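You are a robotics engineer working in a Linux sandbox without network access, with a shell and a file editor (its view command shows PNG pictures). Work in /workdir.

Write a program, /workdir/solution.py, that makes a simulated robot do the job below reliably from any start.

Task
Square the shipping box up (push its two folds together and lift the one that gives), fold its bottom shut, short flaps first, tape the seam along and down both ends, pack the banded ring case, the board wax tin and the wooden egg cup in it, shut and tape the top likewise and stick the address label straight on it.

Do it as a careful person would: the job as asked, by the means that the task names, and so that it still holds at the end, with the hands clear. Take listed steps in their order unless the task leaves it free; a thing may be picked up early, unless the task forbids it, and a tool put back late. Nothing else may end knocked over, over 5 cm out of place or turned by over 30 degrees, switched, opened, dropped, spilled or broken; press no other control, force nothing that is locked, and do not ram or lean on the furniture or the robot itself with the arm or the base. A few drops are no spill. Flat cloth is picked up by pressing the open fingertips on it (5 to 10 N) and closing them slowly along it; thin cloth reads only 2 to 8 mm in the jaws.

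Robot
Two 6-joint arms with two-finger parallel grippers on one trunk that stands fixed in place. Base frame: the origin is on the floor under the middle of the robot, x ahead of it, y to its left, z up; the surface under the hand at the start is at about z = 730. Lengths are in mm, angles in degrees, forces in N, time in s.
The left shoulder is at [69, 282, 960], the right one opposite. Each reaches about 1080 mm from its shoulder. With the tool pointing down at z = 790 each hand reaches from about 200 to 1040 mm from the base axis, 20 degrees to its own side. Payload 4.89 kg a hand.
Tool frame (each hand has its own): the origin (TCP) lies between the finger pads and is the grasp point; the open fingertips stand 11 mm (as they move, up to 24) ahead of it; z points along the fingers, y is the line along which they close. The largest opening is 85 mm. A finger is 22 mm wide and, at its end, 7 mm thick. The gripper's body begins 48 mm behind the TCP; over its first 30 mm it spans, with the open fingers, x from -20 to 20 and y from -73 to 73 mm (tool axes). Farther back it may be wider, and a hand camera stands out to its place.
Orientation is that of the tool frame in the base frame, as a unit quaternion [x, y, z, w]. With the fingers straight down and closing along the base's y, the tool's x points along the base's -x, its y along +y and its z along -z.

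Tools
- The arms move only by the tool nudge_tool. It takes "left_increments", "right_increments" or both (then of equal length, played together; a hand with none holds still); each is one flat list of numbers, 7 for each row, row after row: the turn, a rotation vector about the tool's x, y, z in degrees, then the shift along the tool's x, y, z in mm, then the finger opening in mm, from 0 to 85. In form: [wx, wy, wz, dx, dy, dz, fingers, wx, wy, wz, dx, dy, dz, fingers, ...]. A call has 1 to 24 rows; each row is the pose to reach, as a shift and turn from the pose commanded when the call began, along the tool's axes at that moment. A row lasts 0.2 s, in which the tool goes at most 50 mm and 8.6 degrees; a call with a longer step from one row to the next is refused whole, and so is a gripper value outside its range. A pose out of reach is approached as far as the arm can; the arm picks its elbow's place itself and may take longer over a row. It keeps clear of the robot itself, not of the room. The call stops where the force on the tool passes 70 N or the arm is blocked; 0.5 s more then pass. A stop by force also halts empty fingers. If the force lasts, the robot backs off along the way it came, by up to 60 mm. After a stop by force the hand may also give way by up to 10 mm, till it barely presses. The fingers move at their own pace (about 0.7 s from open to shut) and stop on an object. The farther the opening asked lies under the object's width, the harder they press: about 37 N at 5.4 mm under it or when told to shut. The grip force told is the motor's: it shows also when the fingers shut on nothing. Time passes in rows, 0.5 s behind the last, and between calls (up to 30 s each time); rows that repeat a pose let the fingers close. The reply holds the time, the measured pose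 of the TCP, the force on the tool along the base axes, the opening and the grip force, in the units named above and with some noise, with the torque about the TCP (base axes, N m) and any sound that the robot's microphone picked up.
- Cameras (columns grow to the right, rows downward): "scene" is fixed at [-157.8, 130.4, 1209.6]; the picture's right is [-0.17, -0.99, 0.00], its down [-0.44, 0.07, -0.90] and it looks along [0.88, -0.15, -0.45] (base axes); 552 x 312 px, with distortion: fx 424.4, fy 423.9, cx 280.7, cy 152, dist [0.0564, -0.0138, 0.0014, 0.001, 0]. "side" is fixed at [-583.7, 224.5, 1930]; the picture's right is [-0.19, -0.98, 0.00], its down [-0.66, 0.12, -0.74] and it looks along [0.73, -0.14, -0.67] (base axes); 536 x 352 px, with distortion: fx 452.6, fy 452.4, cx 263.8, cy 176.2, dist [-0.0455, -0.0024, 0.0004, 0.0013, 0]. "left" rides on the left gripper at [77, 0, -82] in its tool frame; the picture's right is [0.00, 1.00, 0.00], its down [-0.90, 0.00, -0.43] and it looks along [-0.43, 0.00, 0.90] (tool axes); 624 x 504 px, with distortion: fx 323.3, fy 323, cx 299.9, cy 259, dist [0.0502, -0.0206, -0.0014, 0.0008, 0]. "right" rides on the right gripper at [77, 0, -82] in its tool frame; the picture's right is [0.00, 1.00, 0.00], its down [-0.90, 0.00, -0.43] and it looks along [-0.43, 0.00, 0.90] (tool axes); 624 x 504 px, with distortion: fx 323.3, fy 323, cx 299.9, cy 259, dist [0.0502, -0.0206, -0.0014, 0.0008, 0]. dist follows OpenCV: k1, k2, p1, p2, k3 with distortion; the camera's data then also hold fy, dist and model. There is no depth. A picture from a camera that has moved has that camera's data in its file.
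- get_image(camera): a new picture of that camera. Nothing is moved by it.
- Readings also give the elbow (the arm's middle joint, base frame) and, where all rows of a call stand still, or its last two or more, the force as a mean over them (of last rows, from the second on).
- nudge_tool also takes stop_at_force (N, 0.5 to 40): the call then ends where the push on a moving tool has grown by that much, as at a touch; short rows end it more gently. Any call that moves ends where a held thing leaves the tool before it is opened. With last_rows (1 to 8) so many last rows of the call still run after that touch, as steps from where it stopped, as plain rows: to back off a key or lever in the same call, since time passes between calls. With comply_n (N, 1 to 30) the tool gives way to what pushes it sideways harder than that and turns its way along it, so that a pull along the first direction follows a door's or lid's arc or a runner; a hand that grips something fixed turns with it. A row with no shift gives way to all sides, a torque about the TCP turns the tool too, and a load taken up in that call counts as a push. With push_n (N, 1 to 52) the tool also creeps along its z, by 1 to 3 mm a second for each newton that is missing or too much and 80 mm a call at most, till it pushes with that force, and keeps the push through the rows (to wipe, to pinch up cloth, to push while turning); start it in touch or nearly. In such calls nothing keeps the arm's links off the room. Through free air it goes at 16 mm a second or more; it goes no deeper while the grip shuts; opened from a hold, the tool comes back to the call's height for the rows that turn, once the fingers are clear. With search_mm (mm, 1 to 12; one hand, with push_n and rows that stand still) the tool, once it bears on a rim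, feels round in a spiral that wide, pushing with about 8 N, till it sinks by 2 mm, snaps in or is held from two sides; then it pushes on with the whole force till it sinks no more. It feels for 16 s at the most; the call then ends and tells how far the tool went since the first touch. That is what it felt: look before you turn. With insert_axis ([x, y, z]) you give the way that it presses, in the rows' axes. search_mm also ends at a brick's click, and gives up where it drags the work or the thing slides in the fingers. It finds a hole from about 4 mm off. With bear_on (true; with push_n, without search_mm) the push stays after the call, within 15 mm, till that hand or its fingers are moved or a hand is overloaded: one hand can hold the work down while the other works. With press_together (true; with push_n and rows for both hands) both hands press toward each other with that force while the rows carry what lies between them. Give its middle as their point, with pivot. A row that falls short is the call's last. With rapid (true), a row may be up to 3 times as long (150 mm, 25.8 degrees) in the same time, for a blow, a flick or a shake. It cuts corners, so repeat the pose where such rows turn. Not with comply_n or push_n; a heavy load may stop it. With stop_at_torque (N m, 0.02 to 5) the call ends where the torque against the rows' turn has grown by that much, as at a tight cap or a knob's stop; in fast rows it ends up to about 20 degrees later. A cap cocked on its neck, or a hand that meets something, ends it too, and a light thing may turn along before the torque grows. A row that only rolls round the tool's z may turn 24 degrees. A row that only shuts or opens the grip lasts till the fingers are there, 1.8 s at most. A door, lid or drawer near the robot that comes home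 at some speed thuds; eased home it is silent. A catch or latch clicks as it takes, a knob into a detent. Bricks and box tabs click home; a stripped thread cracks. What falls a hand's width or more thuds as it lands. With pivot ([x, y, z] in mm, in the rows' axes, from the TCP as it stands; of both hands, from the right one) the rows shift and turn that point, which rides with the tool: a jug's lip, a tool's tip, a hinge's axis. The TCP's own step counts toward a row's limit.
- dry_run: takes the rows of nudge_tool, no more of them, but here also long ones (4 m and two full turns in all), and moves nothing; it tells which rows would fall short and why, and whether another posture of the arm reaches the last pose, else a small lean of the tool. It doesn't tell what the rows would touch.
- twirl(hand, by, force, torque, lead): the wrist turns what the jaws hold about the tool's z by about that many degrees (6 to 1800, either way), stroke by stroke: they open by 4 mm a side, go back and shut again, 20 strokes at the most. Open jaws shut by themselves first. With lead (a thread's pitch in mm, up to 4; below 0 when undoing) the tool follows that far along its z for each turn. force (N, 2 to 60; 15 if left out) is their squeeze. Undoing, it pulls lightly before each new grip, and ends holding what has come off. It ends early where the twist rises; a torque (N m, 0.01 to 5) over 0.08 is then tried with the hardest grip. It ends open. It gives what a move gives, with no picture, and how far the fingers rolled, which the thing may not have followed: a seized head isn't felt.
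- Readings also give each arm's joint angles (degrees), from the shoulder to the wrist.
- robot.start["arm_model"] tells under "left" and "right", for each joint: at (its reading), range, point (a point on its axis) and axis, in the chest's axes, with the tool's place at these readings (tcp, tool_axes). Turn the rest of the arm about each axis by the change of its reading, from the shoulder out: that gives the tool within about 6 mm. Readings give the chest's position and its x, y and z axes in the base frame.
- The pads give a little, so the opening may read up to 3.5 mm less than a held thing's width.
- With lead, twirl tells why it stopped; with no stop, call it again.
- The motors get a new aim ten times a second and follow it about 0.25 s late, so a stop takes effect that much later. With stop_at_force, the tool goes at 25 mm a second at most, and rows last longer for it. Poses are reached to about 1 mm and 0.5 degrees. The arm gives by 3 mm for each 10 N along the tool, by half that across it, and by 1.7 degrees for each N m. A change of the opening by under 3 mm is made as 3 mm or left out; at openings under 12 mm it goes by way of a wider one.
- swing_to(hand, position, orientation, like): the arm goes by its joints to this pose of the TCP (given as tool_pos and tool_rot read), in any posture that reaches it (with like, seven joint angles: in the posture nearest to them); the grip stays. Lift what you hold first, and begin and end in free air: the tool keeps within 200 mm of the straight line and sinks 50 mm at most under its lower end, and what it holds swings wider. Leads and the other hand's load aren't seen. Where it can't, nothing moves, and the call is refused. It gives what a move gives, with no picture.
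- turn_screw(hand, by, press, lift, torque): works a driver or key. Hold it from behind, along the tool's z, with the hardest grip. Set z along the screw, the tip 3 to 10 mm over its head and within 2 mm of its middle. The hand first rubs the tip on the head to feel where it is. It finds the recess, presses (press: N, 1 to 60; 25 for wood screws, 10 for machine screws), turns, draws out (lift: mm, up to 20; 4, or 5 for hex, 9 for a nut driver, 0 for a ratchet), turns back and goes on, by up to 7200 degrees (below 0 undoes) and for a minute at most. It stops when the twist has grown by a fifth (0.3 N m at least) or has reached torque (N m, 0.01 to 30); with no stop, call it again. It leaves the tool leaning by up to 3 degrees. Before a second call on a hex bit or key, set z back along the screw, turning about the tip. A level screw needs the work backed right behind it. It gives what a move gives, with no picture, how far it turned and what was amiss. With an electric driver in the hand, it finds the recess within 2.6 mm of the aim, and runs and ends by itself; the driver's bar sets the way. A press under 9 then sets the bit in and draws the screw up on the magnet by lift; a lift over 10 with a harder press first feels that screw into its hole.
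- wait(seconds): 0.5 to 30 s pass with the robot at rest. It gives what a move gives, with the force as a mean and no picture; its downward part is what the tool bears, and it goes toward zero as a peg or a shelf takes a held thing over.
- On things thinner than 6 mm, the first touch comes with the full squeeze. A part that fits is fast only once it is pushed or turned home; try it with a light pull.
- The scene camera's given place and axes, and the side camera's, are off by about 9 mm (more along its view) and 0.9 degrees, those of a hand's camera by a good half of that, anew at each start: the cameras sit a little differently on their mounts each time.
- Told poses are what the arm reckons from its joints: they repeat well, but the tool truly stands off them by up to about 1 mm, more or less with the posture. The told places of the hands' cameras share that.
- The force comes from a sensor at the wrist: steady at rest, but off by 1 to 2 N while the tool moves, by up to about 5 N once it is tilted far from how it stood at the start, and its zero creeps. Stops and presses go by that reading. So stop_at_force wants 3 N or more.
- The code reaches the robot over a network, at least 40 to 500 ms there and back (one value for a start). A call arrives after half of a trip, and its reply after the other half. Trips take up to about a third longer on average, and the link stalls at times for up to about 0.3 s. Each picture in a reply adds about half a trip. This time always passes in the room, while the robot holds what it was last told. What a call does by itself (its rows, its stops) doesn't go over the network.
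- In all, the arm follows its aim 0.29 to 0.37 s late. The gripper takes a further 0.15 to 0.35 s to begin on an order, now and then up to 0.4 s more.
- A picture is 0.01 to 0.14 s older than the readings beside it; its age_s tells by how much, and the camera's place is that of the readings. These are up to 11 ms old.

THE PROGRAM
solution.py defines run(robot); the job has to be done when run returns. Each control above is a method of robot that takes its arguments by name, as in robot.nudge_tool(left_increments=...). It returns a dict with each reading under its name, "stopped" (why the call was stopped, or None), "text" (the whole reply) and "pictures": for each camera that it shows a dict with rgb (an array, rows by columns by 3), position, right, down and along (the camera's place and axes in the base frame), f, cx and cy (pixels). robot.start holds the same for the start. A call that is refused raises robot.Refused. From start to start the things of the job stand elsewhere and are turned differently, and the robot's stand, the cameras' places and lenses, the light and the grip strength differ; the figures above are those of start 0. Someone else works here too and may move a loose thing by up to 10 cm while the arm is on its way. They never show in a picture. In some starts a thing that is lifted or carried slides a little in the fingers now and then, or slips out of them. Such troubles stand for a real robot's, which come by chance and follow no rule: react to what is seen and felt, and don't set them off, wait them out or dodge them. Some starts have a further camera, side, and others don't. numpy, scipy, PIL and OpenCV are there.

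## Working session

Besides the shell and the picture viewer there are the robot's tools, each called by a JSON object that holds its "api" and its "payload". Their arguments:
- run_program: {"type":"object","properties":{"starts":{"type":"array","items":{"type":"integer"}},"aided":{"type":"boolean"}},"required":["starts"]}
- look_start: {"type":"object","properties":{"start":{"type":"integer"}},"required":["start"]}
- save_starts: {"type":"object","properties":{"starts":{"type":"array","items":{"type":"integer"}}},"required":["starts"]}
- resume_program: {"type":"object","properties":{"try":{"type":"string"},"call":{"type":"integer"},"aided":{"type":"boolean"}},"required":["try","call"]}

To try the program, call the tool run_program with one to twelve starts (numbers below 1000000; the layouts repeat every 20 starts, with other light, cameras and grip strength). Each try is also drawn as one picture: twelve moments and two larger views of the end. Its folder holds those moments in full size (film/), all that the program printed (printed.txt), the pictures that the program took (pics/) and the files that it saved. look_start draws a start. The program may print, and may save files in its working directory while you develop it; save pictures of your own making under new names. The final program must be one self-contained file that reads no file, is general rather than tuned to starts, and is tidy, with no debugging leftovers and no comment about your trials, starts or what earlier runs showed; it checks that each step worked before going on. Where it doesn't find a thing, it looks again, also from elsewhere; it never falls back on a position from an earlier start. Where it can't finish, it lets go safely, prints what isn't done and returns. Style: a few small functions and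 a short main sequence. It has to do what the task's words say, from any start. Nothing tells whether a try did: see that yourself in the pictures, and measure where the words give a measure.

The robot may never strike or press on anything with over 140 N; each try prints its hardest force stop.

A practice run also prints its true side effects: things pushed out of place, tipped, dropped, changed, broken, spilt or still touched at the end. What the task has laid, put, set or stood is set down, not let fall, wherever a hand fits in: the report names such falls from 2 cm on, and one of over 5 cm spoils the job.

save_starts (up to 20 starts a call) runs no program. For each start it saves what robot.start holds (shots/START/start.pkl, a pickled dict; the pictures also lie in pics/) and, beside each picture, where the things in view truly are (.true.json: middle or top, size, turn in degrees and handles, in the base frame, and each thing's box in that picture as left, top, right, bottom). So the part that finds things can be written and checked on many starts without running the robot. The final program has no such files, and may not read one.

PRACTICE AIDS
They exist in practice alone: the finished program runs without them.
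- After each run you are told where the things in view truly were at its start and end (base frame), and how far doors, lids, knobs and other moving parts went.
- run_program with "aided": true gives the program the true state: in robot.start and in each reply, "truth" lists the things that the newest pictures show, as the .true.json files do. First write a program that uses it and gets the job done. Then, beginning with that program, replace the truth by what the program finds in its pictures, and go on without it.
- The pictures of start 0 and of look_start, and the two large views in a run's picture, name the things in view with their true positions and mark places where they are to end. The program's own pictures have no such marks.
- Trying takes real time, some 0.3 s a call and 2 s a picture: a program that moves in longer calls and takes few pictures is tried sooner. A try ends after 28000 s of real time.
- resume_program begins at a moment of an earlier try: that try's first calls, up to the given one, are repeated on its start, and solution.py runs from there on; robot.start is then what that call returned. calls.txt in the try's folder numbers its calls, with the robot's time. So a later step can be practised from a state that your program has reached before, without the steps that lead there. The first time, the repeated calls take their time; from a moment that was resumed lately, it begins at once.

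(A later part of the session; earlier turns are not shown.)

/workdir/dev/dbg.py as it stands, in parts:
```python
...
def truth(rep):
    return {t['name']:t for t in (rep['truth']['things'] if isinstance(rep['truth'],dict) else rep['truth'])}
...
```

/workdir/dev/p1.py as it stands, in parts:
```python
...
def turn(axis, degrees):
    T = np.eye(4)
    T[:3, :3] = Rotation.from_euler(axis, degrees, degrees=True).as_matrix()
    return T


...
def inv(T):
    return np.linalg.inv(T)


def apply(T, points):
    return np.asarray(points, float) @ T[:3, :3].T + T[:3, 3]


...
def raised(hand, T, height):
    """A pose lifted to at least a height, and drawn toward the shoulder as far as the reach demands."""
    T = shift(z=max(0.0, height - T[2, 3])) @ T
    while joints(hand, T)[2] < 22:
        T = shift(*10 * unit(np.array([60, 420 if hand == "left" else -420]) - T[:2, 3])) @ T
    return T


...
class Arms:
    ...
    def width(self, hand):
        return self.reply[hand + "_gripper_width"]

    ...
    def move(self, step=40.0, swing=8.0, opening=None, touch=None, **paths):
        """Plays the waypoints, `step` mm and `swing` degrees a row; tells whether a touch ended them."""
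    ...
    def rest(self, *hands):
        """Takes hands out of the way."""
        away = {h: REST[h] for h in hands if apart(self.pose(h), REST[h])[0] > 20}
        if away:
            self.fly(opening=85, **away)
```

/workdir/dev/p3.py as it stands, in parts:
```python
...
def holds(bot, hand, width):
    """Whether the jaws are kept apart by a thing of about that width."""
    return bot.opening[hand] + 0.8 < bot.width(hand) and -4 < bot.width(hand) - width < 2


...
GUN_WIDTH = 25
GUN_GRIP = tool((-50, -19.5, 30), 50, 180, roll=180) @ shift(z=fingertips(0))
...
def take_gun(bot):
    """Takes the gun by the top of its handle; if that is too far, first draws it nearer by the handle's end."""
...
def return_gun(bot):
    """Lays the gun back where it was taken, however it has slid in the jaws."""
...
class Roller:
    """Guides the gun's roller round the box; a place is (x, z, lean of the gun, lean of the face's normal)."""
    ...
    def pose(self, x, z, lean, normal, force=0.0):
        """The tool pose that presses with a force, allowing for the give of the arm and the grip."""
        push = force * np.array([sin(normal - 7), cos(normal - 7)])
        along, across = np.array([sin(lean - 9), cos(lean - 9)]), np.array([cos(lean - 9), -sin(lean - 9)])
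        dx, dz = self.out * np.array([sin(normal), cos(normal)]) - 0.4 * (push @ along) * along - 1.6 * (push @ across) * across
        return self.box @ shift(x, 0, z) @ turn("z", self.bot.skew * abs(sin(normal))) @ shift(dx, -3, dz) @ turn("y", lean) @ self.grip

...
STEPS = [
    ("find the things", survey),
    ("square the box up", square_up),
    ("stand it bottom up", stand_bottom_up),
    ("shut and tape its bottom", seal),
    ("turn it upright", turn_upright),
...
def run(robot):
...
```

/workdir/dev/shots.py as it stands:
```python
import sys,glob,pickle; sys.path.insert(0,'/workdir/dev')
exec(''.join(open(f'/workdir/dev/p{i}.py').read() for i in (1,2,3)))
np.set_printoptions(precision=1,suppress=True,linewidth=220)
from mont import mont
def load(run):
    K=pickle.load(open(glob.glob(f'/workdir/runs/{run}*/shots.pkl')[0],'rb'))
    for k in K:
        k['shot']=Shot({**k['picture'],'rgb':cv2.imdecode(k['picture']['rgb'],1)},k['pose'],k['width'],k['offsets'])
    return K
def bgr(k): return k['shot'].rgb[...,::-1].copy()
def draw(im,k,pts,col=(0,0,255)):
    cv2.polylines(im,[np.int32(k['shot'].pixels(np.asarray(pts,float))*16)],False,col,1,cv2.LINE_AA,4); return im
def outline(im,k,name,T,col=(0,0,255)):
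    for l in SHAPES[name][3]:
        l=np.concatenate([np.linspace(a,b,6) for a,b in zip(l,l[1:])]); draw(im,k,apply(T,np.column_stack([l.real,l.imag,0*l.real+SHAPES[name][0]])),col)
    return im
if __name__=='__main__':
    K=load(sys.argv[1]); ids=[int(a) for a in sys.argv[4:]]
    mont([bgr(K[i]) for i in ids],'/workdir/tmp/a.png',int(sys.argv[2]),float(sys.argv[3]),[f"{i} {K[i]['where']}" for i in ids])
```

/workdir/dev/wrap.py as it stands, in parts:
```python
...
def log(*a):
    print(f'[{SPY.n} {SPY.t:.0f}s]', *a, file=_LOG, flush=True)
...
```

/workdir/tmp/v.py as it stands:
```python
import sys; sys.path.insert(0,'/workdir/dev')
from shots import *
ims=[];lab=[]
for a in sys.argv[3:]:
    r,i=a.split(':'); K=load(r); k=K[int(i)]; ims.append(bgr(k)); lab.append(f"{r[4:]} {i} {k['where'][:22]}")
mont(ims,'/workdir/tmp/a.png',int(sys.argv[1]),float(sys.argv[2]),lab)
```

{"api": "run_program", "payload": {"starts": [2,8,10,15,18,1,11,16], "aided": true}}

```text
start 2: the program ran to its end; ended at 1182 s after 475 calls; force stops 0; side effects: none; picture: runs/053_start2/film.png
truly, at the start (base frame, mm): shipping box middle [680.0, -149.0, 732.0], turned -81.0 degrees; banded ring case middle [888.0, -304.0, 748.0], turned 36.0 degrees; shipping box inside top [641.0, -156.0, 798.0], turned -81.0 degrees; board wax tin middle [641.0, 27.0, 744.0], turned -130.0 degrees; wooden egg cup middle [471.0, -64.0, 750.0], turned -77.0 degrees; address label middle [670.0, 166.0, 805.0], turned -51.0 degrees; wrapping paper roll middle [760.0, 293.0, 855.0], turned -45.0 degrees; shipping box right bottom flap middle [633.0, -319.0, 734.0], turned to -0.0 degrees (shut 90.0, open 0.0); shipping box back bottom flap middle [624.0, -290.0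, 740.0], turned to 0.0 degrees (shut 90.0, open 0.0); label feeder middle [672.0, 168.0, 767.0], turned -51.0 degrees; shipping box right wall middle [707.0, -307.0, 734.0], turned to 2.0 degrees (shut 90.0, open 0.0); shipping box back wall middle [702.0, -277.0, 740.0], turned to 178.0 degrees (shut 90.0, open 0.0); shipping box right top flap middle [780.0, -295.0, 734.0], turned to -0.0 degrees (shut 90.0, open 0.0); shipping box back top flap middle [779.0, -264.0, 740.0], turned to 0.0 degrees (shut 90.0, open 0.0); shipping box front bottom flap middle [603.0, -162.0, 732.0], turned to 0.0 degrees (shut 90.0, open 0.0); shipping box left bottom flap middle [602.0, -132.0, 738.0], turned to 0.0 degrees (shut 90.0, open 0.0)
truly, at the end (base frame, mm): shipping box middle [642.0, -136.0, 777.0], turned -32.0 degrees; banded ring case middle [641.0, -225.0, 756.0], turned 97.0 degrees; shipping box inside top [607.0, -193.0, 738.0], turned -32.0 degrees; board wax tin middle [586.0, -149.0, 751.0], turned -179.0 degrees; wooden egg cup middle [575.0, -215.0, 756.0], turned 88.0 degrees; address label middle [626.0, -167.0, 825.0], turned -122.0 degrees; shipping box back top flap middle [595.0, -225.0, 823.0], turned to 90.2 degrees (shut 90.0, open 0.0); shipping box back wall middle [577.0, -253.0, 777.0], turned to 92.8 degrees (shut 90.0, open 0.0); shipping box left top flap middle [556.0, -160.0, 819.0], turned to 90.0 degrees (shut 90.0, open 0.0); shipping box right top flap middle [663.0, -229.0, 819.0], turned to 90.0 degrees (shut 90.0, open 0.0); shipping box front top flap middle [625.0, -164.0, 823.0], turned to 90.4 degrees (shut 90.0, open 0.0); wrapping paper roll middle [760.0, 293.0, 855.0], turned -45.0 degrees; shipping box left wall middle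 [527.0, -143.0, 777.0], turned to 87.2 degrees (shut 90.0, open 0.0); shipping box back bottom flap middle [595.0, -225.0, 732.0], turned to 90.0 degrees (shut 90.0, open 0.0); shipping box right wall middle [692.0, -246.0, 777.0], turned to 87.2 degrees (shut 90.0, open 0.0); shipping box left bottom flap middle [556.0, -160.0, 735.0], turned to 89.6 degrees (shut 90.0, open 0.0)
truly, parts that move: shipping box right bottom flap turns from 90 (shut) to 0 (open) degrees: -0 at the start, -0 to 115.1 on the way, 89.6 at the end; shipping box back bottom flap turns from 90 (shut) to 0 (open) degrees: 0 at the start, 0 to 90.4 on the way, 90 at the end; shipping box right wall turns from 90 (shut) to 0 (open) degrees: 2 at the start, 2 to 135 on the way, 87.2 at the end; shipping box back wall turns from 90 (shut) to 0 (open) degrees: 178 at the start, 45 to 178 on the way, 92.8 at the end; shipping box right top flap turns from 90 (shut) to 0 (open) degrees: -0 at the start, -0.1 to 117 on the way, 90 at the end; shipping box back top flap turns from 90 (shut) to 0 (open) degrees: 0 at the start, -0.4 to 91.2 on the way, 90.2 at the end; shipping box front bottom flap turns from 90 (shut) to 0 (open) degrees: 0 at the start, 0 to 91.6 on the way, 90 at the end; shipping box left bottom flap turns from 90 (shut) to 0 (open) degrees: 0 at the start, 0 to 115.9 on the way, 89.6 at the end
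The box is packed, taped and labelled.
calls 475, 1182 s

start 8: the program ran to its end; ended at 432 s after 174 calls; force stops 0; side effects: none; picture: runs/053_start8/film.png
truly, at the start (base frame, mm): shipping box middle [709.0, -36.0, 732.0], turned 151.0 degrees; banded ring case middle [843.0, -352.0, 748.0], turned 113.0 degrees; shipping box inside top [728.0, -2.0, 798.0], turned 151.0 degrees; board wax tin middle [397.0, 128.0, 744.0], turned -70.0 degrees; wooden egg cup middle [454.0, 208.0, 750.0], turned 156.0 degrees; address label middle [642.0, 267.0, 805.0], turned -45.0 degrees; label feeder middle [644.0, 269.0, 767.0], turned -45.0 degrees; wrapping paper roll middle [760.0, 435.0, 855.0], turned -45.0 degrees; shipping box right bottom flap middle [605.0, 107.0, 734.0], turned to -0.0 degrees (shut 90.0, open 0.0); shipping box back bottom flap middle [633.0, 96.0, 740.0], turned to 0.0 degrees (shut 90.0, open 0.0); shipping box left top flap middle [698.0, -116.0, 738.0], turned to 0.0 degrees (shut 90.0, open 0.0); shipping box front top flap middle [670.0, -105.0, 732.0], turned to 0.0 degrees (shut 90.0, open 0.0); shipping box right wall middle [569.0, 42.0, 734.0], turned to 2.0 degrees (shut 90.0, open 0.0); shipping box back wall middle [595.0, 27.0, 740.0], turned to 178.0 degrees (shut 90.0, open 0.0); packing leaflet middle [947.0, 169.0, 863.0], turned -45.0 degrees; shipping box front bottom flap middle [747.0, 33.0, 732.0], turned to 0.0 degrees (shut 90.0, open 0.0)
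truly, at the end (base frame, mm): shipping box middle [574.0, -100.0, 841.0], turned -32.0 degrees; banded ring case middle [843.0, -352.0, 748.0], turned 113.0 degrees; shipping box inside top [609.0, -44.0, 881.0], turned -32.0 degrees; board wax tin middle [397.0, 128.0, 744.0], turned -70.0 degrees; wooden egg cup middle [454.0, 208.0, 750.0], turned 156.0 degrees; address label middle [642.0, 267.0, 805.0], turned -45.0 degrees; wrapping paper roll middle [760.0, 435.0, 855.0], turned -45.0 degrees; label feeder middle [644.0, 269.0, 767.0], turned -45.0 degrees; shipping box front bottom flap middle [588.0, -78.0, 907.0], turned to 52.6 degrees (shut 90.0, open 0.0)
truly, parts that move: shipping box right bottom flap turns from 90 (shut) to 0 (open) degrees: -0 at the start, -0.1 to 111.5 on the way, 88.6 at the end; shipping box back bottom flap turns from 90 (shut) to 0 (open) degrees: 0 at the start, -0.2 to 90.4 on the way, 52.8 at the end; shipping box left top flap turns from 90 (shut) to 0 (open) degrees: 0 at the start, 0 to 0.3 on the way, 0.3 at the end; shipping box front top flap turns from 90 (shut) to 0 (open) degrees: 0 at the start, 0 to 2.2 on the way, 1.2 at the end; shipping box right wall turns from 90 (shut) to 0 (open) degrees: 2 at the start, 2 to 135 on the way, 87.1 at the end; shipping box back wall turns from 90 (shut) to 0 (open) degrees: 178 at the start, 45 to 178 on the way, 92.9 at the end; shipping box front bottom flap turns from 90 (shut) to 0 (open) degrees: 0 at the start, 0 to 91.2 on the way, 52.6 at the end; shipping box back top flap turns from 90 (shut) to 0 (open) degrees: 0 at the start, -0.2 to 1.5 on the way, 1.4 at the end
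Stopped: a hand fell short of its pose. Not done: shut and tape its bottom, turn it upright, pack the goods, shut and tape its top, stick the label on.
calls 174, 432 s

start 10: the program ran to its end; ended at 415 s after 199 calls; force stops 0; side effects: none; picture: runs/053_start10/film.png
truly, at the start (base frame, mm): shipping box middle [809.0, -72.0, 732.0], turned -66.0 degrees; banded ring case middle [897.0, -331.0, 748.0], turned 162.0 degrees; shipping box inside top [773.0, -88.0, 798.0], turned -66.0 degrees; board wax tin middle [706.0, 67.0, 744.0], turned -43.0 degrees; wooden egg cup middle [554.0, 60.0, 750.0], turned 150.0 degrees; address label middle [707.0, 228.0, 805.0], turned -45.0 degrees; label feeder middle [710.0, 230.0, 767.0], turned -45.0 degrees; shipping box back bottom flap middle [790.0, -222.0, 740.0], turned to 0.0 degrees (shut 90.0, open 0.0); wrapping paper roll middle [866.0, 399.0, 855.0], turned -45.0 degrees; shipping box right bottom flap middle [806.0, -248.0, 734.0], turned to -0.0 degrees (shut 90.0, open 0.0); shipping box left bottom flap middle [728.0, -75.0, 738.0], turned to 0.0 degrees (shut 90.0, open 0.0); shipping box left wall middle [797.0, -44.0, 738.0], turned to 2.0 degrees (shut 90.0, open 0.0); shipping box front bottom flap middle [737.0, -104.0, 732.0], turned to 0.0 degrees (shut 90.0, open 0.0); shipping box back wall middle [862.0, -190.0, 740.0], turned to 178.0 degrees (shut 90.0, open 0.0); shipping box left top flap middle [865.0, -14.0, 738.0], turned to 0.0 degrees (shut 90.0, open 0.0); shipping box right wall middle [874.0, -218.0, 734.0], turned to 2.0 degrees (shut 90.0, open 0.0)
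truly, at the end (base frame, mm): shipping box middle [643.0, -100.0, 841.0], turned -30.0 degrees; banded ring case middle [567.0, 142.0, 748.0], turned 165.0 degrees; shipping box inside top [676.0, -43.0, 881.0], turned -30.0 degrees; board wax tin middle [797.0, 120.0, 744.0], turned 2.0 degrees; wooden egg cup middle [470.0, 78.0, 750.0], turned 150.0 degrees; address label middle [707.0, 228.0, 805.0], turned -45.0 degrees; shipping box front bottom flap middle [656.0, -78.0, 907.0], turned to 52.3 degrees (shut 90.0, open 0.0)
truly, parts that move: shipping box back bottom flap turns from 90 (shut) to 0 (open) degrees: 0 at the start, 0 to 90.4 on the way, 52.8 at the end; shipping box right bottom flap turns from 90 (shut) to 0 (open) degrees: -0 at the start, -0 to 115 on the way, 88.6 at the end; shipping box left bottom flap turns from 90 (shut) to 0 (open) degrees: 0 at the start, -0.1 to 117.3 on the way, 88.5 at the end; shipping box left wall turns from 90 (shut) to 0 (open) degrees: 2 at the start, 2 to 135 on the way, 87.1 at the end; shipping box front bottom flap turns from 90 (shut) to 0 (open) degrees: 0 at the start, 0 to 91.3 on the way, 52.3 at the end; shipping box back wall turns from 90 (shut) to 0 (open) degrees: 178 at the start, 45 to 178 on the way, 92.9 at the end; shipping box left top flap turns from 90 (shut) to 0 (open) degrees: 0 at the start, 0 to 0 on the way, 0 at the end; shipping box right wall turns from 90 (shut) to 0 (open) degrees: 2 at the start, 2 to 135 on the way, 87.1 at the end
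Stopped: a hand fell short of its pose. Not done: shut and tape its bottom, turn it upright, pack the goods, shut and tape its top, stick the label on.
calls 199, 415 s

start 15: the program ran to its end; ended at 566 s after 220 calls; force stops 0; side effects: parcel back bottom is still touched; parcel front bottom is still touched; picture: runs/053_start15/film.png
truly, at the start (base frame, mm): shipping box middle [510.0, -138.0, 732.0], turned -18.0 degrees; banded ring case middle [736.0, -335.0, 748.0], turned 78.0 degrees; shipping box inside top [498.0, -176.0, 798.0], turned -18.0 degrees; board wax tin middle [365.0, -44.0, 744.0], turned 17.0 degrees; wooden egg cup middle [706.0, -6.0, 750.0], turned -80.0 degrees; address label middle [568.0, 136.0, 805.0], turned -46.0 degrees; label feeder middle [570.0, 138.0, 767.0], turned -46.0 degrees; wrapping paper roll middle [689.0, 293.0, 855.0], turned -45.0 degrees; shipping box right bottom flap middle [640.0, -258.0, 734.0], turned to -0.0 degrees (shut 90.0, open 0.0); shipping box back bottom flap middle [610.0, -253.0, 740.0], turned to 0.0 degrees (shut 90.0, open 0.0); red tape gun middle [852.0, -352.0, 759.0], turned 67.0 degrees; shipping box left top flap middle [504.0, -57.0, 738.0], turned to 0.0 degrees (shut 90.0, open 0.0); shipping box right wall middle [663.0, -187.0, 734.0], turned to 2.0 degrees (shut 90.0, open 0.0); shipping box front top flap middle [534.0, -63.0, 732.0], turned to 0.0 degrees (shut 90.0, open 0.0); shipping box back wall middle [634.0, -178.0, 740.0], turned to 178.0 degrees (shut 90.0, open 0.0); shipping box front bottom flap middle [486.0, -213.0, 732.0], turned to 0.0 degrees (shut 90.0, open 0.0)
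truly, at the end (base frame, mm): shipping box middle [505.0, -248.0, 841.0], turned -29.0 degrees; banded ring case middle [422.0, 68.0, 748.0], turned 91.0 degrees; shipping box inside top [537.0, -190.0, 881.0], turned -29.0 degrees; board wax tin middle [365.0, -44.0, 744.0], turned 17.0 degrees; wooden egg cup middle [706.0, -6.0, 750.0], turned -80.0 degrees; address label middle [568.0, 136.0, 805.0], turned -46.0 degrees; shipping box left bottom flap middle [484.0, -162.0, 884.0], turned to 89.3 degrees (shut 90.0, open 0.0); shipping box back bottom flap middle [561.0, -162.0, 900.0], turned to 67.9 degrees (shut 90.0, open 0.0); shipping box front bottom flap middle [520.0, -220.0, 894.0], turned to 77.8 degrees (shut 90.0, open 0.0); shipping box left wall middle [456.0, -144.0, 841.0], turned to 87.0 degrees (shut 90.0, open 0.0); shipping box back wall middle [576.0, -135.0, 841.0], turned to 93.0 degrees (shut 90.0, open 0.0); shipping box right bottom flap middle [596.0, -222.0, 884.0], turned to 89.0 degrees (shut 90.0, open 0.0); shipping box right wall middle [625.0, -239.0, 841.0], turned to 87.0 degrees (shut 90.0, open 0.0); shipping box left top flap middle [456.0, -144.0, 767.0], turned to 0.0 degrees (shut 90.0, open 0.0); shipping box back top flap middle [575.0, -136.0, 763.0], turned to 1.1 degrees (shut 90.0, open 0.0); shipping box front top flap middle [505.0, -247.0, 763.0], turned to 1.5 degrees (shut 90.0, open 0.0)
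truly, parts that move: shipping box right bottom flap turns from 90 (shut) to 0 (open) degrees: -0 at the start, -0.1 to 116.2 on the way, 89 at the end; shipping box back bottom flap turns from 90 (shut) to 0 (open) degrees: 0 at the start, 0 to 90.4 on the way, 67.9 at the end; shipping box left top flap turns from 90 (shut) to 0 (open) degrees: 0 at the start, 0 to 0 on the way, 0 at the end; shipping box right wall turns from 90 (shut) to 0 (open) degrees: 2 at the start, 2 to 135 on the way, 87 at the end; shipping box front top flap turns from 90 (shut) to 0 (open) degrees: 0 at the start, 0 to 2.4 on the way, 1.5 at the end; shipping box back wall turns from 90 (shut) to 0 (open) degrees: 178 at the start, 45 to 178 on the way, 93 at the end; shipping box front bottom flap turns from 90 (shut) to 0 (open) degrees: 0 at the start, 0 to 91.9 on the way, 77.8 at the end; shipping box left bottom flap turns from 90 (shut) to 0 (open) degrees: 0 at the start, 0 to 116.4 on the way, 89.3 at the end
The left hand could not be taken clear: a hand fell short of its pose
The right hand could not be taken clear: a hand fell short of its pose
Stopped: a hand fell short of its pose. Not done: shut and tape its bottom, turn it upright, pack the goods, shut and tape its top, stick the label on.
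calls 220, 566 s

start 18: the program ran to its end; ended at 1195 s after 518 calls; force stops 0; side effects: none; picture: runs/053_start18/film.png
truly, at the start (base frame, mm): shipping box middle [662.0, -86.0, 732.0], turned 41.0 degrees; banded ring case middle [815.0, -169.0, 748.0], turned 37.0 degrees; shipping box inside top [688.0, -116.0, 798.0], turned 41.0 degrees; board wax tin middle [407.0, 19.0, 744.0], turned 37.0 degrees; wooden egg cup middle [497.0, 51.0, 750.0], turned -173.0 degrees; address label middle [587.0, 177.0, 805.0], turned -42.0 degrees; label feeder middle [589.0, 179.0, 767.0], turned -42.0 degrees; wrapping paper roll middle [725.0, 399.0, 855.0], turned -45.0 degrees; shipping box back top flap middle [707.0, 59.0, 740.0], turned to 0.0 degrees (shut 90.0, open 0.0); shipping box front top flap middle [610.0, -27.0, 732.0], turned to 0.0 degrees (shut 90.0, open 0.0); shipping box left top flap middle [590.0, -50.0, 738.0], turned to 0.0 degrees (shut 90.0, open 0.0); shipping box left bottom flap middle [689.0, -162.0, 738.0], turned to 0.0 degrees (shut 90.0, open 0.0); red tape gun middle [886.0, -242.0, 759.0], turned 58.0 degrees; shipping box front bottom flap middle [714.0, -145.0, 732.0], turned to 0.0 degrees (shut 90.0, open 0.0); shipping box back wall middle [760.0, 0.0, 740.0], turned to 178.0 degrees (shut 90.0, open 0.0); shipping box left wall middle [640.0, -106.0, 738.0], turned to 2.0 degrees (shut 90.0, open 0.0)
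truly, at the end (base frame, mm): shipping box middle [609.0, -29.0, 777.0], turned -33.0 degrees; banded ring case middle [606.0, -115.0, 756.0], turned 97.0 degrees; shipping box inside top [573.0, -85.0, 738.0], turned -33.0 degrees; board wax tin middle [557.0, -43.0, 751.0], turned 45.0 degrees; wooden egg cup middle [542.0, -106.0, 756.0], turned -99.0 degrees; address label middle [591.0, -60.0, 825.0], turned -123.0 degrees; wrapping paper roll middle [725.0, 399.0, 855.0], turned -45.0 degrees; shipping box back top flap middle [559.0, -117.0, 823.0], turned to 90.2 degrees (shut 90.0, open 0.0); label feeder middle [589.0, 179.0, 767.0], turned -42.0 degrees; shipping box back wall middle [541.0, -144.0, 777.0], turned to 92.8 degrees (shut 90.0, open 0.0); shipping box right top flap middle [628.0, -123.0, 819.0], turned to 90.0 degrees (shut 90.0, open 0.0)
truly, parts that move: shipping box back top flap turns from 90 (shut) to 0 (open) degrees: 0 at the start, -0.6 to 91.2 on the way, 90.2 at the end; shipping box front top flap turns from 90 (shut) to 0 (open) degrees: 0 at the start, 0 to 90.4 on the way, 90.4 at the end; shipping box left top flap turns from 90 (shut) to 0 (open) degrees: 0 at the start, 0 to 116.3 on the way, 90 at the end; shipping box left bottom flap turns from 90 (shut) to 0 (open) degrees: 0 at the start, 0 to 119.8 on the way, 89.6 at the end; shipping box front bottom flap turns from 90 (shut) to 0 (open) degrees: 0 at the start, -0.6 to 91.2 on the way, 90 at the end; shipping box back wall turns from 90 (shut) to 0 (open) degrees: 178 at the start, 45 to 178 on the way, 92.8 at the end; shipping box left wall turns from 90 (shut) to 0 (open) degrees: 2 at the start, 2 to 135 on the way, 87.2 at the end; shipping box back bottom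 flap turns from 90 (shut) to 0 (open) degrees: 0 at the start, -0.9 to 90.4 on the way, 90 at the end
The box is packed, taped and labelled.
calls 518, 1195 s

start 1: the program ran to its end; ended at 1202 s after 463 calls; force stops 0; side effects: none; picture: runs/053_start1/film.png
truly, at the start (base frame, mm): shipping box middle [676.0, -64.0, 732.0], turned -62.0 degrees; banded ring case middle [822.0, -325.0, 748.0], turned -31.0 degrees; shipping box inside top [641.0, -83.0, 798.0], turned -62.0 degrees; board wax tin middle [531.0, 116.0, 744.0], turned -154.0 degrees; wooden egg cup middle [397.0, 134.0, 750.0], turned -46.0 degrees; address label middle [587.0, 259.0, 805.0], turned -33.0 degrees; shipping box back bottom flap middle [667.0, -216.0, 740.0], turned to 0.0 degrees (shut 90.0, open 0.0); label feeder middle [588.0, 262.0, 767.0], turned -33.0 degrees; shipping box back wall middle [737.0, -179.0, 740.0], turned to 178.0 degrees (shut 90.0, open 0.0); shipping box front bottom flap middle [606.0, -102.0, 732.0], turned to 0.0 degrees (shut 90.0, open 0.0); shipping box left bottom flap middle [595.0, -73.0, 738.0], turned to 0.0 degrees (shut 90.0, open 0.0); shipping box back top flap middle [806.0, -142.0, 740.0], turned to 0.0 degrees (shut 90.0, open 0.0); shipping box left wall middle [661.0, -38.0, 738.0], turned to 2.0 degrees (shut 90.0, open 0.0); shipping box front top flap middle [745.0, -27.0, 732.0], turned to 0.0 degrees (shut 90.0, open 0.0); shipping box left top flap middle [728.0, -2.0, 738.0], turned to 0.0 degrees (shut 90.0, open 0.0); wrapping paper roll middle [760.0, 435.0, 855.0], turned -45.0 degrees
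truly, at the end (base frame, mm): shipping box middle [646.0, 8.0, 777.0], turned -34.0 degrees; banded ring case middle [641.0, -78.0, 756.0], turned 96.0 degrees; shipping box inside top [609.0, -47.0, 738.0], turned -34.0 degrees; board wax tin middle [594.0, 0.0, 751.0], turned 52.0 degrees; wooden egg cup middle [575.0, -66.0, 756.0], turned 22.0 degrees; address label middle [631.0, -22.0, 825.0], turned -123.0 degrees; label feeder middle [588.0, 262.0, 767.0], turned -33.0 degrees; wrapping paper roll middle [760.0, 435.0, 855.0], turned -45.0 degrees
truly, parts that move: shipping box back bottom flap turns from 90 (shut) to 0 (open) degrees: 0 at the start, 0 to 90.4 on the way, 90 at the end; shipping box back wall turns from 90 (shut) to 0 (open) degrees: 178 at the start, 45 to 178 on the way, 92.7 at the end; shipping box front bottom flap turns from 90 (shut) to 0 (open) degrees: 0 at the start, 0 to 91.5 on the way, 90 at the end; shipping box left bottom flap turns from 90 (shut) to 0 (open) degrees: 0 at the start, -0.1 to 117.5 on the way, 89.6 at the end; shipping box back top flap turns from 90 (shut) to 0 (open) degrees: 0 at the start, -0.1 to 91.2 on the way, 90.2 at the end; shipping box left wall turns from 90 (shut) to 0 (open) degrees: 2 at the start, 2 to 135 on the way, 87.3 at the end; shipping box front top flap turns from 90 (shut) to 0 (open) degrees: 0 at the start, 0 to 90.4 on the way, 90.4 at the end; shipping box left top flap turns from 90 (shut) to 0 (open) degrees: 0 at the start, 0 to 115.2 on the way, 90 at the end
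The box is packed, taped and labelled.
calls 463, 1202 s

start 11: the program ran to its end; ended at 1118 s after 485 calls; force stops 0; side effects: none; picture: runs/053_start11/film.png
truly, at the start (base frame, mm): shipping box middle [626.0, -142.0, 732.0], turned -46.0 degrees; banded ring case middle [816.0, -342.0, 748.0], turned 27.0 degrees; shipping box inside top [598.0, -169.0, 798.0], turned -46.0 degrees; board wax tin middle [459.0, -43.0, 744.0], turned 125.0 degrees; wooden egg cup middle [418.0, 32.0, 750.0], turned 80.0 degrees; address label middle [545.0, 87.0, 805.0], turned -51.0 degrees; shipping box right bottom flap middle [685.0, -308.0, 734.0], turned to -0.0 degrees (shut 90.0, open 0.0); shipping box back bottom flap middle [661.0, -290.0, 740.0], turned to 0.0 degrees (shut 90.0, open 0.0); label feeder middle [547.0, 89.0, 767.0], turned -51.0 degrees; shipping box back wall middle [717.0, -234.0, 740.0], turned to 178.0 degrees (shut 90.0, open 0.0); shipping box back top flap middle [773.0, -179.0, 740.0], turned to 0.0 degrees (shut 90.0, open 0.0); shipping box front bottom flap middle [570.0, -197.0, 732.0], turned to 0.0 degrees (shut 90.0, open 0.0); wrapping paper roll middle [725.0, 329.0, 855.0], turned -45.0 degrees; shipping box left bottom flap middle [551.0, -173.0, 738.0], turned to 0.0 degrees (shut 90.0, open 0.0); shipping box left top flap middle [658.0, -68.0, 738.0], turned to 0.0 degrees (shut 90.0, open 0.0); red tape gun middle [944.0, -281.0, 759.0], turned 55.0 degrees
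truly, at the end (base frame, mm): shipping box middle [610.0, -99.0, 777.0], turned -32.0 degrees; banded ring case middle [610.0, -186.0, 756.0], turned 96.0 degrees; shipping box inside top [574.0, -155.0, 738.0], turned -32.0 degrees; board wax tin middle [556.0, -110.0, 751.0], turned 166.0 degrees; wooden egg cup middle [542.0, -175.0, 756.0], turned 122.0 degrees; address label middle [595.0, -130.0, 825.0], turned -122.0 degrees; shipping box back top flap middle [561.0, -187.0, 823.0], turned to 90.2 degrees (shut 90.0, open 0.0); shipping box back wall middle [544.0, -215.0, 777.0], turned to 92.8 degrees (shut 90.0, open 0.0); wrapping paper roll middle [725.0, 329.0, 855.0], turned -45.0 degrees; shipping box right top flap middle [630.0, -192.0, 819.0], turned to 90.0 degrees (shut 90.0, open 0.0); shipping box left top flap middle [524.0, -121.0, 819.0], turned to 90.0 degrees (shut 90.0, open 0.0); shipping box front top flap middle [592.0, -127.0, 823.0], turned to 90.4 degrees (shut 90.0, open 0.0); shipping box right wall middle [659.0, -209.0, 777.0], turned to 87.2 degrees (shut 90.0, open 0.0); shipping box back bottom flap middle [561.0, -187.0, 732.0], turned to 90.0 degrees (shut 90.0, open 0.0); shipping box left wall middle [495.0, -105.0, 777.0], turned to 87.2 degrees (shut 90.0, open 0.0)
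truly, parts that move: shipping box right bottom flap turns from 90 (shut) to 0 (open) degrees: -0 at the start, -0 to 114.4 on the way, 89.7 at the end; shipping box back bottom flap turns from 90 (shut) to 0 (open) degrees: 0 at the start, -1.5 to 90.4 on the way, 90 at the end; shipping box back wall turns from 90 (shut) to 0 (open) degrees: 178 at the start, 51.4 to 178 on the way, 92.8 at the end; shipping box back top flap turns from 90 (shut) to 0 (open) degrees: 0 at the start, -2.3 to 91.2 on the way, 90.2 at the end; shipping box front bottom flap turns from 90 (shut) to 0 (open) degrees: 0 at the start, -1.5 to 91.2 on the way, 90 at the end; shipping box left bottom flap turns from 90 (shut) to 0 (open) degrees: 0 at the start, -0.2 to 117.2 on the way, 89.7 at the end; shipping box left top flap turns from 90 (shut) to 0 (open) degrees: 0 at the start, 0 to 116.3 on the way, 90 at the end; shipping box front top flap turns from 90 (shut) to 0 (open) degrees: 0 at the start, -0.4 to 90.4 on the way, 90.4 at the end
The box is packed, taped and labelled.
calls 485, 1118 s

start 16: the program ran to its end; ended at 1169 s after 442 calls; force stops 0; side effects: none; picture: runs/053_start16/film.png
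truly, at the start (base frame, mm): shipping box middle [758.0, -128.0, 732.0], turned -10.0 degrees; banded ring case middle [905.0, -397.0, 748.0], turned 116.0 degrees; shipping box inside top [751.0, -167.0, 798.0], turned -10.0 degrees; board wax tin middle [663.0, 93.0, 744.0], turned 159.0 degrees; wooden egg cup middle [541.0, 84.0, 750.0], turned -130.0 degrees; address label middle [702.0, 229.0, 805.0], turned -38.0 degrees; wrapping paper roll middle [831.0, 364.0, 855.0], turned -45.0 degrees; label feeder middle [704.0, 232.0, 767.0], turned -38.0 degrees; shipping box left bottom flap middle [715.0, -196.0, 738.0], turned to 0.0 degrees (shut 90.0, open 0.0); shipping box front bottom flap middle [744.0, -205.0, 732.0], turned to 0.0 degrees (shut 90.0, open 0.0); shipping box left wall middle [728.0, -123.0, 738.0], turned to 2.0 degrees (shut 90.0, open 0.0); shipping box back bottom flap middle [872.0, -227.0, 740.0], turned to 0.0 degrees (shut 90.0, open 0.0); shipping box right bottom flap middle [903.0, -229.0, 734.0], turned to -0.0 degrees (shut 90.0, open 0.0)
truly, at the end (base frame, mm): shipping box middle [712.0, -58.0, 777.0], turned -33.0 degrees; banded ring case middle [710.0, -142.0, 756.0], turned 95.0 degrees; shipping box inside top [675.0, -114.0, 738.0], turned -33.0 degrees; board wax tin middle [659.0, -69.0, 751.0], turned 4.0 degrees; wooden egg cup middle [645.0, -133.0, 756.0], turned -72.0 degrees; address label middle [696.0, -87.0, 825.0], turned -123.0 degrees; shipping box back top flap middle [662.0, -146.0, 823.0], turned to 90.2 degrees (shut 90.0, open 0.0); shipping box back wall middle [644.0, -174.0, 777.0], turned to 92.8 degrees (shut 90.0, open 0.0)
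truly, parts that move: shipping box left bottom flap turns from 90 (shut) to 0 (open) degrees: 0 at the start, 0 to 116.2 on the way, 89.6 at the end; shipping box front bottom flap turns from 90 (shut) to 0 (open) degrees: 0 at the start, -0.2 to 91.7 on the way, 90 at the end; shipping box left wall turns from 90 (shut) to 0 (open) degrees: 2 at the start, 2 to 135 on the way, 87.2 at the end; shipping box back bottom flap turns from 90 (shut) to 0 (open) degrees: 0 at the start, 0 to 90.4 on the way, 90 at the end; shipping box right bottom flap turns from 90 (shut) to 0 (open) degrees: -0 at the start, -0 to 115.3 on the way, 89.6 at the end; shipping box left top flap turns from 90 (shut) to 0 (open) degrees: 0 at the start, 0 to 114.2 on the way, 90 at the end; shipping box front top flap turns from 90 (shut) to 0 (open) degrees: 0 at the start, 0 to 90.4 on the way, 90.4 at the end; shipping box back top flap turns from 90 (shut) to 0 (open) degrees: 0 at the start, -0.5 to 91.2 on the way, 90.2 at the end
The box is packed, taped and labelled.
calls 442, 1169 s
```

```bash
cd /workdir; for s in 8 10 15; do echo "--- $s"; grep -v "feel\|TRUE" runs/053_start$s/log.txt | cut -c1-220 | tail -n 7; done; cat > dev/sum.py <<'E'
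"""Unusual events in the logs of a run."""
import sys,glob,re
for d in sorted(glob.glob(f'/workdir/runs/{sys.argv[1]}*')):
    print('---',d.split('/')[-1]); last=''
    for l in open(d+'/log.txt'):
        l=l.rstrip(); show=False
        if m:=re.search(r'match ([a-z ]+) (-?[\d.]+) \[[^\]]*\] \S+ off \[([^\]]*)\] (\S+)',l):
            off=max(abs(float(x)) for x in m[3].split())
            if m[1] not in('lying box','bench') and int(l[1:].split()[0])>34 and ((float(m[2])<.52 and not(m[1]=='label' and float(m[2])<.25)) or (off>8 and m[1]!='flat box' and float(m[2])>.25)): show=True
        if re.search(r'NOT HELD|FAILED|False|force \w*None|None \[',l) and 'gun_is_at' not in l: show=True
        if 'STOP' in l and not re.search(r'overfold|fold_long|put:|held thing',l): show=True
        if show: print('  ',re.sub(r'stopped in |the force on the tool|<step:\d+','',l)[:170])
E
python dev/sum.py 053
```

```text
--- 8
[161 398s] match tape gun 0.65 [ 937.7 -104.5  730. ] 101.0 off [32.6 71.6] 47.0
[164 409s] > gun_is_at
[165 409s]   pic 18 T [574.0, -103.0, 841.0] -32.0 90 bbf=90 btf=1 bw=93 fbf=90 ftf=1 lbf=90 lw=87 rbf=90 rw=87
[165 409s] match hub 0.81 [922.9 -72.8 730. ] 101.0 off [-1.  0.] 0.0
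[165 409s] < gun_is_at True
[166 412s] FAILED Trouble('a hand fell short of its pose') step:1230 seal:1052 lay_tape:1001 fetch_gun:988 wrapped:1184 take_gun:930 move:231
[167 413s] let_go:1109 STOP stopped in row 3 (left hand): the force on the tool changed by as much [7.  4.2] 
--- 10
[186 386s] match tape gun 0.67 [1093.7 -212.   730. ] 66.8 off [ 3.6 -7.4] 11.8
[189 396s] > gun_is_at
[190 396s]   pic 23 T [642.0, -106.0, 841.0] -29.0 90 bbf=90 bw=93 fbf=90 ftf=2 lbf=90 lw=87 rbf=90 rw=87
[190 396s] match hub 0.81 [1098.9 -178.3  730. ] 66.8 off [-2.  0.] 0.0
[190 396s] < gun_is_at True
[191 399s] FAILED Trouble('a hand fell short of its pose') step:1230 seal:1052 lay_tape:1001 fetch_gun:988 wrapped:1184 take_gun:930 move:231
[192 400s] let_go:1109 STOP stopped in row 2 (left hand): the force on the tool changed by as much [7.5 4.2] 
--- 15
[206 542s] match tape gun 0.23 [ 878.8 -308.5  730. ] 82.5 off [49.6 -8.4] 16.7
[209 546s]   pic 22 T [505.0, -248.0, 841.0] -29.0 90 bbf=90 btf=1 bw=93 fbf=90 ftf=1 lbf=90 lw=87 rbf=90 rw=87
[209 546s] match tape gun 0.22 [ 902.2 -313.5  730. ] 92.6 off [ 75.6 -38.4] 26.8
[212 552s]   pic 23 T [505.0, -248.0, 841.0] -29.0 90 bbf=90 btf=1 bw=93 fbf=90 ftf=1 lbf=90 lw=87 rbf=90 rw=87
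[212 552s] match tape gun 0.13 [ 529.9 -314.7  730. ] 56.0 off [-170.4   57.6] -9.8
[214 556s] FAILED Trouble('a hand fell short of its pose') step:1230 seal:1052 lay_tape:1001 fetch_gun:988 wrapped:1184 take_gun:924 find:463 locate:453 look_down:438 look:434 fly:241 move:231
[215 557s] let_go:1109 STOP stopped in row 3 (left hand): the force on the tool changed by as much [6.7 2.1] 
--- 053_start1
   [163 406s] match tape gun 0.73 [ 980.6 -181.3  730. ] 52.6 off [-0.4  9.6] -13.6
   [211 540s] match hub 0.32 [ 986.5 -157.2  848.7] 52.7 off [-12.   0.] 0.0
   [412 1057s] match hub 0.30 [ 988.9 -153.9  850. ] 51.3 off [-11.   0.] -0.0
--- 053_start10
   [36 69s] match ring case 0.74 [ 896.  -330.9  730. ] -18.5 off [ 227.5 -160.5] 26.5
   [36 69s] match wax tin 0.85 [706.5  67.2 730. ] -45.0 off [-188.  -13.] 0.0
   [36 69s] match egg cup 0.72 [553.8  60.2 730. ] -45.0 off [-291. -126.] 0.0
   [191 399s] FAILED Trouble('a hand fell short of its pose') step:1230 seal:1052 lay_tape:1001 fetch_gun:988 wrapped:1184 take_gun:930 move:231
   [192 400s] let_go:1109 STOP row 2 (left hand):  changed by as much [7.5 4.2]
--- 053_start11
   [204 470s] match hub 0.26 [ 952.8 -234.8  847.9] 53.8 off [9. 8.] 0.0
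   [416 950s] match hub 0.26 [ 957.6 -231.1  850. ] 53.1 off [8. 6.] 0.0
   [446 1009s] match label 0.55 [556.8  96.5 730. ] 39.7 off [15.2 -0.8] 0.7
   [449 1014s] match label 0.67 [557.6  97.1 730. ] 38.3 off [16.2 -0.8] -0.7
   [456 1031s] match label 0.87 [544.3  86.9 730. ] 38.3 off [-16.8   0.2] 0.0
   [459 1035s] match label 0.88 [544.3  86.9 730. ] 38.3 off [-16.8   0.2] 0.0
--- 053_start15
   [70 178s] raise_fold:723<square_up:769 force None [33.8 40.5]
   [71 180s] feel:177<_feel:1202 force None [34.7 39.7]
   [73 188s] < raise_fold False
   [82 217s] raise_fold:723<square_up:769 force None [33.8 36.6]
   [83 222s] raise_fold:723<square_up:769 force None [37.1 45.3]
   [84 224s] feel:177<_feel:1202 force None [38.1 44.6]
   [86 232s] < raise_fold False
   [186 497s] match shut box 0.50 [ 542.1 -191.9  841.5] 150.8 off [-2.3  6.7] 3.3
   [200 533s]   NOT HELD right 25 0.0 0 fetch_gun:990<lay_tape:1001
   [200 533s]   NOT HELD right 25 0.0 0 return_gun:945<fetch_gun:993
   [203 538s] match tape gun 0.22 [ 870.8 -309.3  730. ] 71.7 off [45.6 -1.4] 5.9
   [206 542s] match tape gun 0.23 [ 878.8 -308.5  730. ] 82.5 off [49.6 -8.4] 16.7
   [209 546s] match tape gun 0.22 [ 902.2 -313.5  730. ] 92.6 off [ 75.6 -38.4] 26.8
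   [212 552s] match tape gun 0.13 [ 529.9 -314.7  730. ] 56.0 off [-170.4   57.6] -9.8
   [214 556s] FAILED Trouble('a hand fell short of its pose') step:1230 seal:1052 lay_tape:1001 fetch_gun:988 wrapped:1184 take_gun:924 find:463 locate:453 look_down:438 loo
   [215 557s] let_go:1109 STOP row 3 (left hand):  changed by as much [6.7 2.1]
--- 053_start16
   [134 362s] match tape gun 0.76 [1050.3 -245.2  730. ] 54.3 off [  9.6 -18.4] 35.2
   [184 497s] match hub 0.30 [1060.3 -214.9  849.7] 54.0 off [-2.  2.] -0.0
   [337 882s] match shut box 0.51 [ 678.5 -118.   777. ] 147.0 off [-3.3  5.7] -0.5
   [392 1027s] match hub 0.29 [1058.2 -216.8  850.7] 53.4 off [-9.  1.] -0.0
--- 053_start18
   [232 544s] match hub 0.50 [ 896.7 -203.7  851.1] 57.4 off [ 1. -0.] -0.0
   [398 914s] match hub 0.50 [ 775.  -173.3  807.9] 148.6 off [41. -7.] 0.0
   [402 922s] match hub 0.28 [ 917.3 -174.5  845.6] 56.6 off [36. -1.] -0.0
   [404 928s] return_gun:952<fetch_gun:993 STOP row 13 (right hand):  changed by as mu [7.6 3.1]
   [410 937s] match tape gun 0.66 [ 919.9 -206.1  730. ] 71.7 off [ 45.6 -11.4] 15.3
   [414 944s] take_gun:930<fetch_gun:988 STOP row 4 (right hand):  changed by as muc [8.1 3.7]
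   [419 950s] match tape gun 0.76 [ 908.8 -202.9  730. ] 55.0 off [-0.4 11.6] -16.7
   [466 1065s] match hub 0.31 [ 918.1 -171.3  848.6] 55.1 off [-4.  2.] -0.0
   [496 1123s] match label 0.28 [590.2 222.  730. ] 48.3 off [35.2 27.2] 0.7
   [516 1188s] match label 0.49 [591.5 -59.3 748. ] -33.0 off [-0.8 -1.8] -0.0
--- 053_start2
   [209 524s] match hub 0.48 [ 992.4 -281.7  850.5] 53.7 off [3. 0.] -0.0
--- 053_start8
   [147 361s] match tape gun 0.77 [ 976.4 -172.9  730. ] 54.0 off [ 4.6 28.6] -46.7
   [158 392s]   NOT HELD right 25 0.0 0 fetch_gun:990<lay_tape:1001
   [158 392s]   NOT HELD right 25 0.0 0 return_gun:945<fetch_gun:993
   [161 398s] match tape gun 0.65 [ 937.7 -104.5  730. ] 101.0 off [32.6 71.6] 47.0
   [166 412s] FAILED Trouble('a hand fell short of its pose') step:1230 seal:1052 lay_tape:1001 fetch_gun:988 wrapped:1184 take_gun:930 move:231
   [167 413s] let_go:1109 STOP row 3 (left hand):  changed by as much [7.  4.2]
```

```bash
cd /workdir && for s in 8 15; do echo "--- $s"; grep -A14 "> take_gun" runs/053_start$s/log.txt | grep -v "feel\|  pic" | cut -c1-170 | head -16; done; grep -h -B1 -A3 "< raise_fold False" runs/053_start15/log.txt | cut -c1-200; python tmp/v.py 3 0.8 053_start8:17 053_start15:20 053_start10:22 053_start8:15 053_start11:-8 053_start18:-4
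```

```text
--- 8
[144 356s] > take_gun
[147 361s] match tape gun 0.77 [ 976.4 -172.9  730. ] 54.0 off [ 4.6 28.6] -46.7
[150 373s] > gun_is_at
[151 373s] match hub 0.77 [ 992.  -142.2  730. ] 54.0 off [-1. -3.] -0.0
[151 373s] < gun_is_at True
[154 380s]   TRUE red tape gun [980.0, -175.0, 759.0] -> [979.0, -174.0, 859.0] 54.0 tilt 1
[155 383s]   TRUE red tape gun [979.0, -174.0, 859.0] -> [979.0, -175.0, 990.0] 54.0 tilt 1
[156 388s] fly:241<fetch_gun:989 STOP stopped in row 21 (right hand): the held thing left the tool; the comm [7.3 3.4] 
[158 392s]   NOT HELD right 25 0.0 0 fetch_gun:990<lay_tape:1001
[158 392s] > return_gun
[158 392s]   NOT HELD right 25 0.0 0 return_gun:945<fetch_gun:993
[158 392s] > take_gun
[161 398s] match tape gun 0.65 [ 937.7 -104.5  730. ] 101.0 off [32.6 71.6] 47.0
[164 409s]   TRUE red tape gun [979.0, -175.0, 990.0] -> [959.0, -59.0, 759.0] -179.0 tilt 0
[164 409s] > gun_is_at
[165 409s] match hub 0.81 [922.9 -72.8 730. ] 101.0 off [-1.  0.] 0.0
--- 15
[186 497s] > take_gun
[189 501s] match tape gun 0.73 [ 850.8 -350.3  730. ] 65.8 off [ 0.6 -1.4] 0.3
[192 513s] > gun_is_at
[193 513s] match hub 0.75 [ 857.8 -313.9  730. ] 65.8 off [1. 0.] 0.0
[193 513s] < gun_is_at True
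[196 521s]   TRUE red tape gun [853.0, -353.0, 760.0] -> [853.0, -352.0, 859.0] 66.0 tilt 1
[197 523s]   TRUE red tape gun [853.0, -352.0, 859.0] -> [853.0, -353.0, 989.0] 66.0 tilt 1
[198 527s] fly:241<fetch_gun:989 STOP stopped in row 14 (right hand): the held thing left the tool; the comm [6.9 4.9] 
[200 533s]   NOT HELD right 25 0.0 0 fetch_gun:990<lay_tape:1001
[200 533s] > return_gun
[200 533s]   NOT HELD right 25 0.0 0 return_gun:945<fetch_gun:993
[200 533s] > take_gun
[203 538s] match tape gun 0.22 [ 870.8 -309.3  730. ] 71.7 off [45.6 -1.4] 5.9
[206 542s] match tape gun 0.23 [ 878.8 -308.5  730. ] 82.5 off [49.6 -8.4] 16.7
[209 546s] match tape gun 0.22 [ 902.2 -313.5  730. ] 92.6 off [ 75.6 -38.4] 26.8
[212 552s] match tape gun 0.13 [ 529.9 -314.7  730. ] 56.0 off [-170.4   57.6] -9.8
[71 180s]   feel right [ 28.  -27.    9.3] raise_fold:725
[73 188s] < raise_fold False
[78 200s]   pic 13 T [554.0, -190.0, 732.0] -42.0 0 btf=1 bw=178 lw=2 rw=2
[78 200s] match flat box 0.63 [ 602.4 -232.8  730. ] -42.0 off [-1.7  0.3] 0.0
[78 200s] > raise_fold 33
--
[84 224s]   feel right [ 31.9 -29.4  10.6] raise_fold:725
[86 232s] < raise_fold False
[91 244s]   pic 14 T [553.0, -191.0, 732.0] -42.0 0 bw=178 lw=2 rw=2
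[91 244s] match flat box 0.63 [ 602.2 -233.6  730. ] -42.0 off [ 0.3 -0.7] 0.0
[91 244s] > raise_fold 36
```

View /workdir/tmp/a.png

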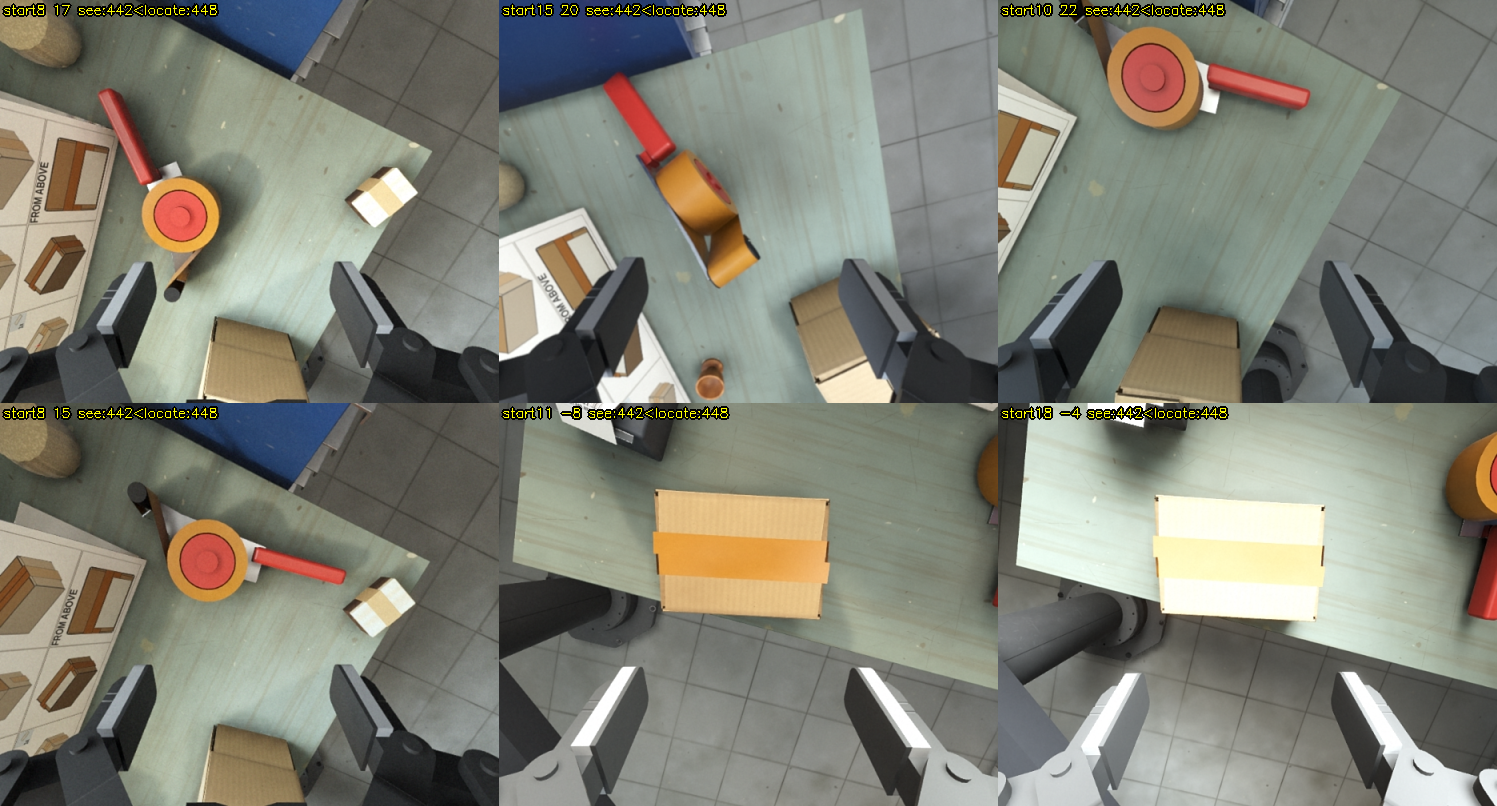

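```bash
cd /workdir && cat > tmp/x1.py <<'E'
def rel(bot, tag):
    g = SPY.truth['red tape gun']; G = bot.pose('right') @ inv(GUN_GRIP)
    log(tag, 'in gun frame', apply(inv(G), g['centre']), 'tilt', g['tilt'], 'exp', round(np.degrees(np.arccos(G[2, 2]))), 'down', -G[2, :3].round(1), 'w', bot.width('right'), bot.reply['right_finger_force'], 'F', np.array(bot.reply['right_wrist_force']) @ G[:3, :3], 'M', (np.array(bot.reply['right_ft_torque']) @ G[:3, :3] * 100).round())
def exp(bot):
    box = bot.places['open box'] @ turn('z', 180)
    roller = Roller(bot, box)
    bot.rest('left')
    for k in range(3):
        take_gun(bot); rel(bot, 'taken')
        A, B = raised('right', bot.aim['right'], 990), raised('right', roller.pose(-170, 90, -20, -90), 990)
        rows = bot.rows({'right': [A, B, roller.pose(-170, 90, -20, -90), roller.pose(-160, -12, -25, -90)]}, 25, 8)
        for i in range(0, len(rows), 5):
            bot.move(right=[r['right'] for r in rows[i:i + 5]], step=26, swing=8.3); rel(bot, i)
            if not holds(bot, 'right', GUN_WIDTH): return
        return_gun(bot)
STEPS[:] = [('x', exp)] * 4
E
python dev/build.py from 053_start8 3 last 3 extra tmp/x1.py
```

```text
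resume 053_start8 119
```

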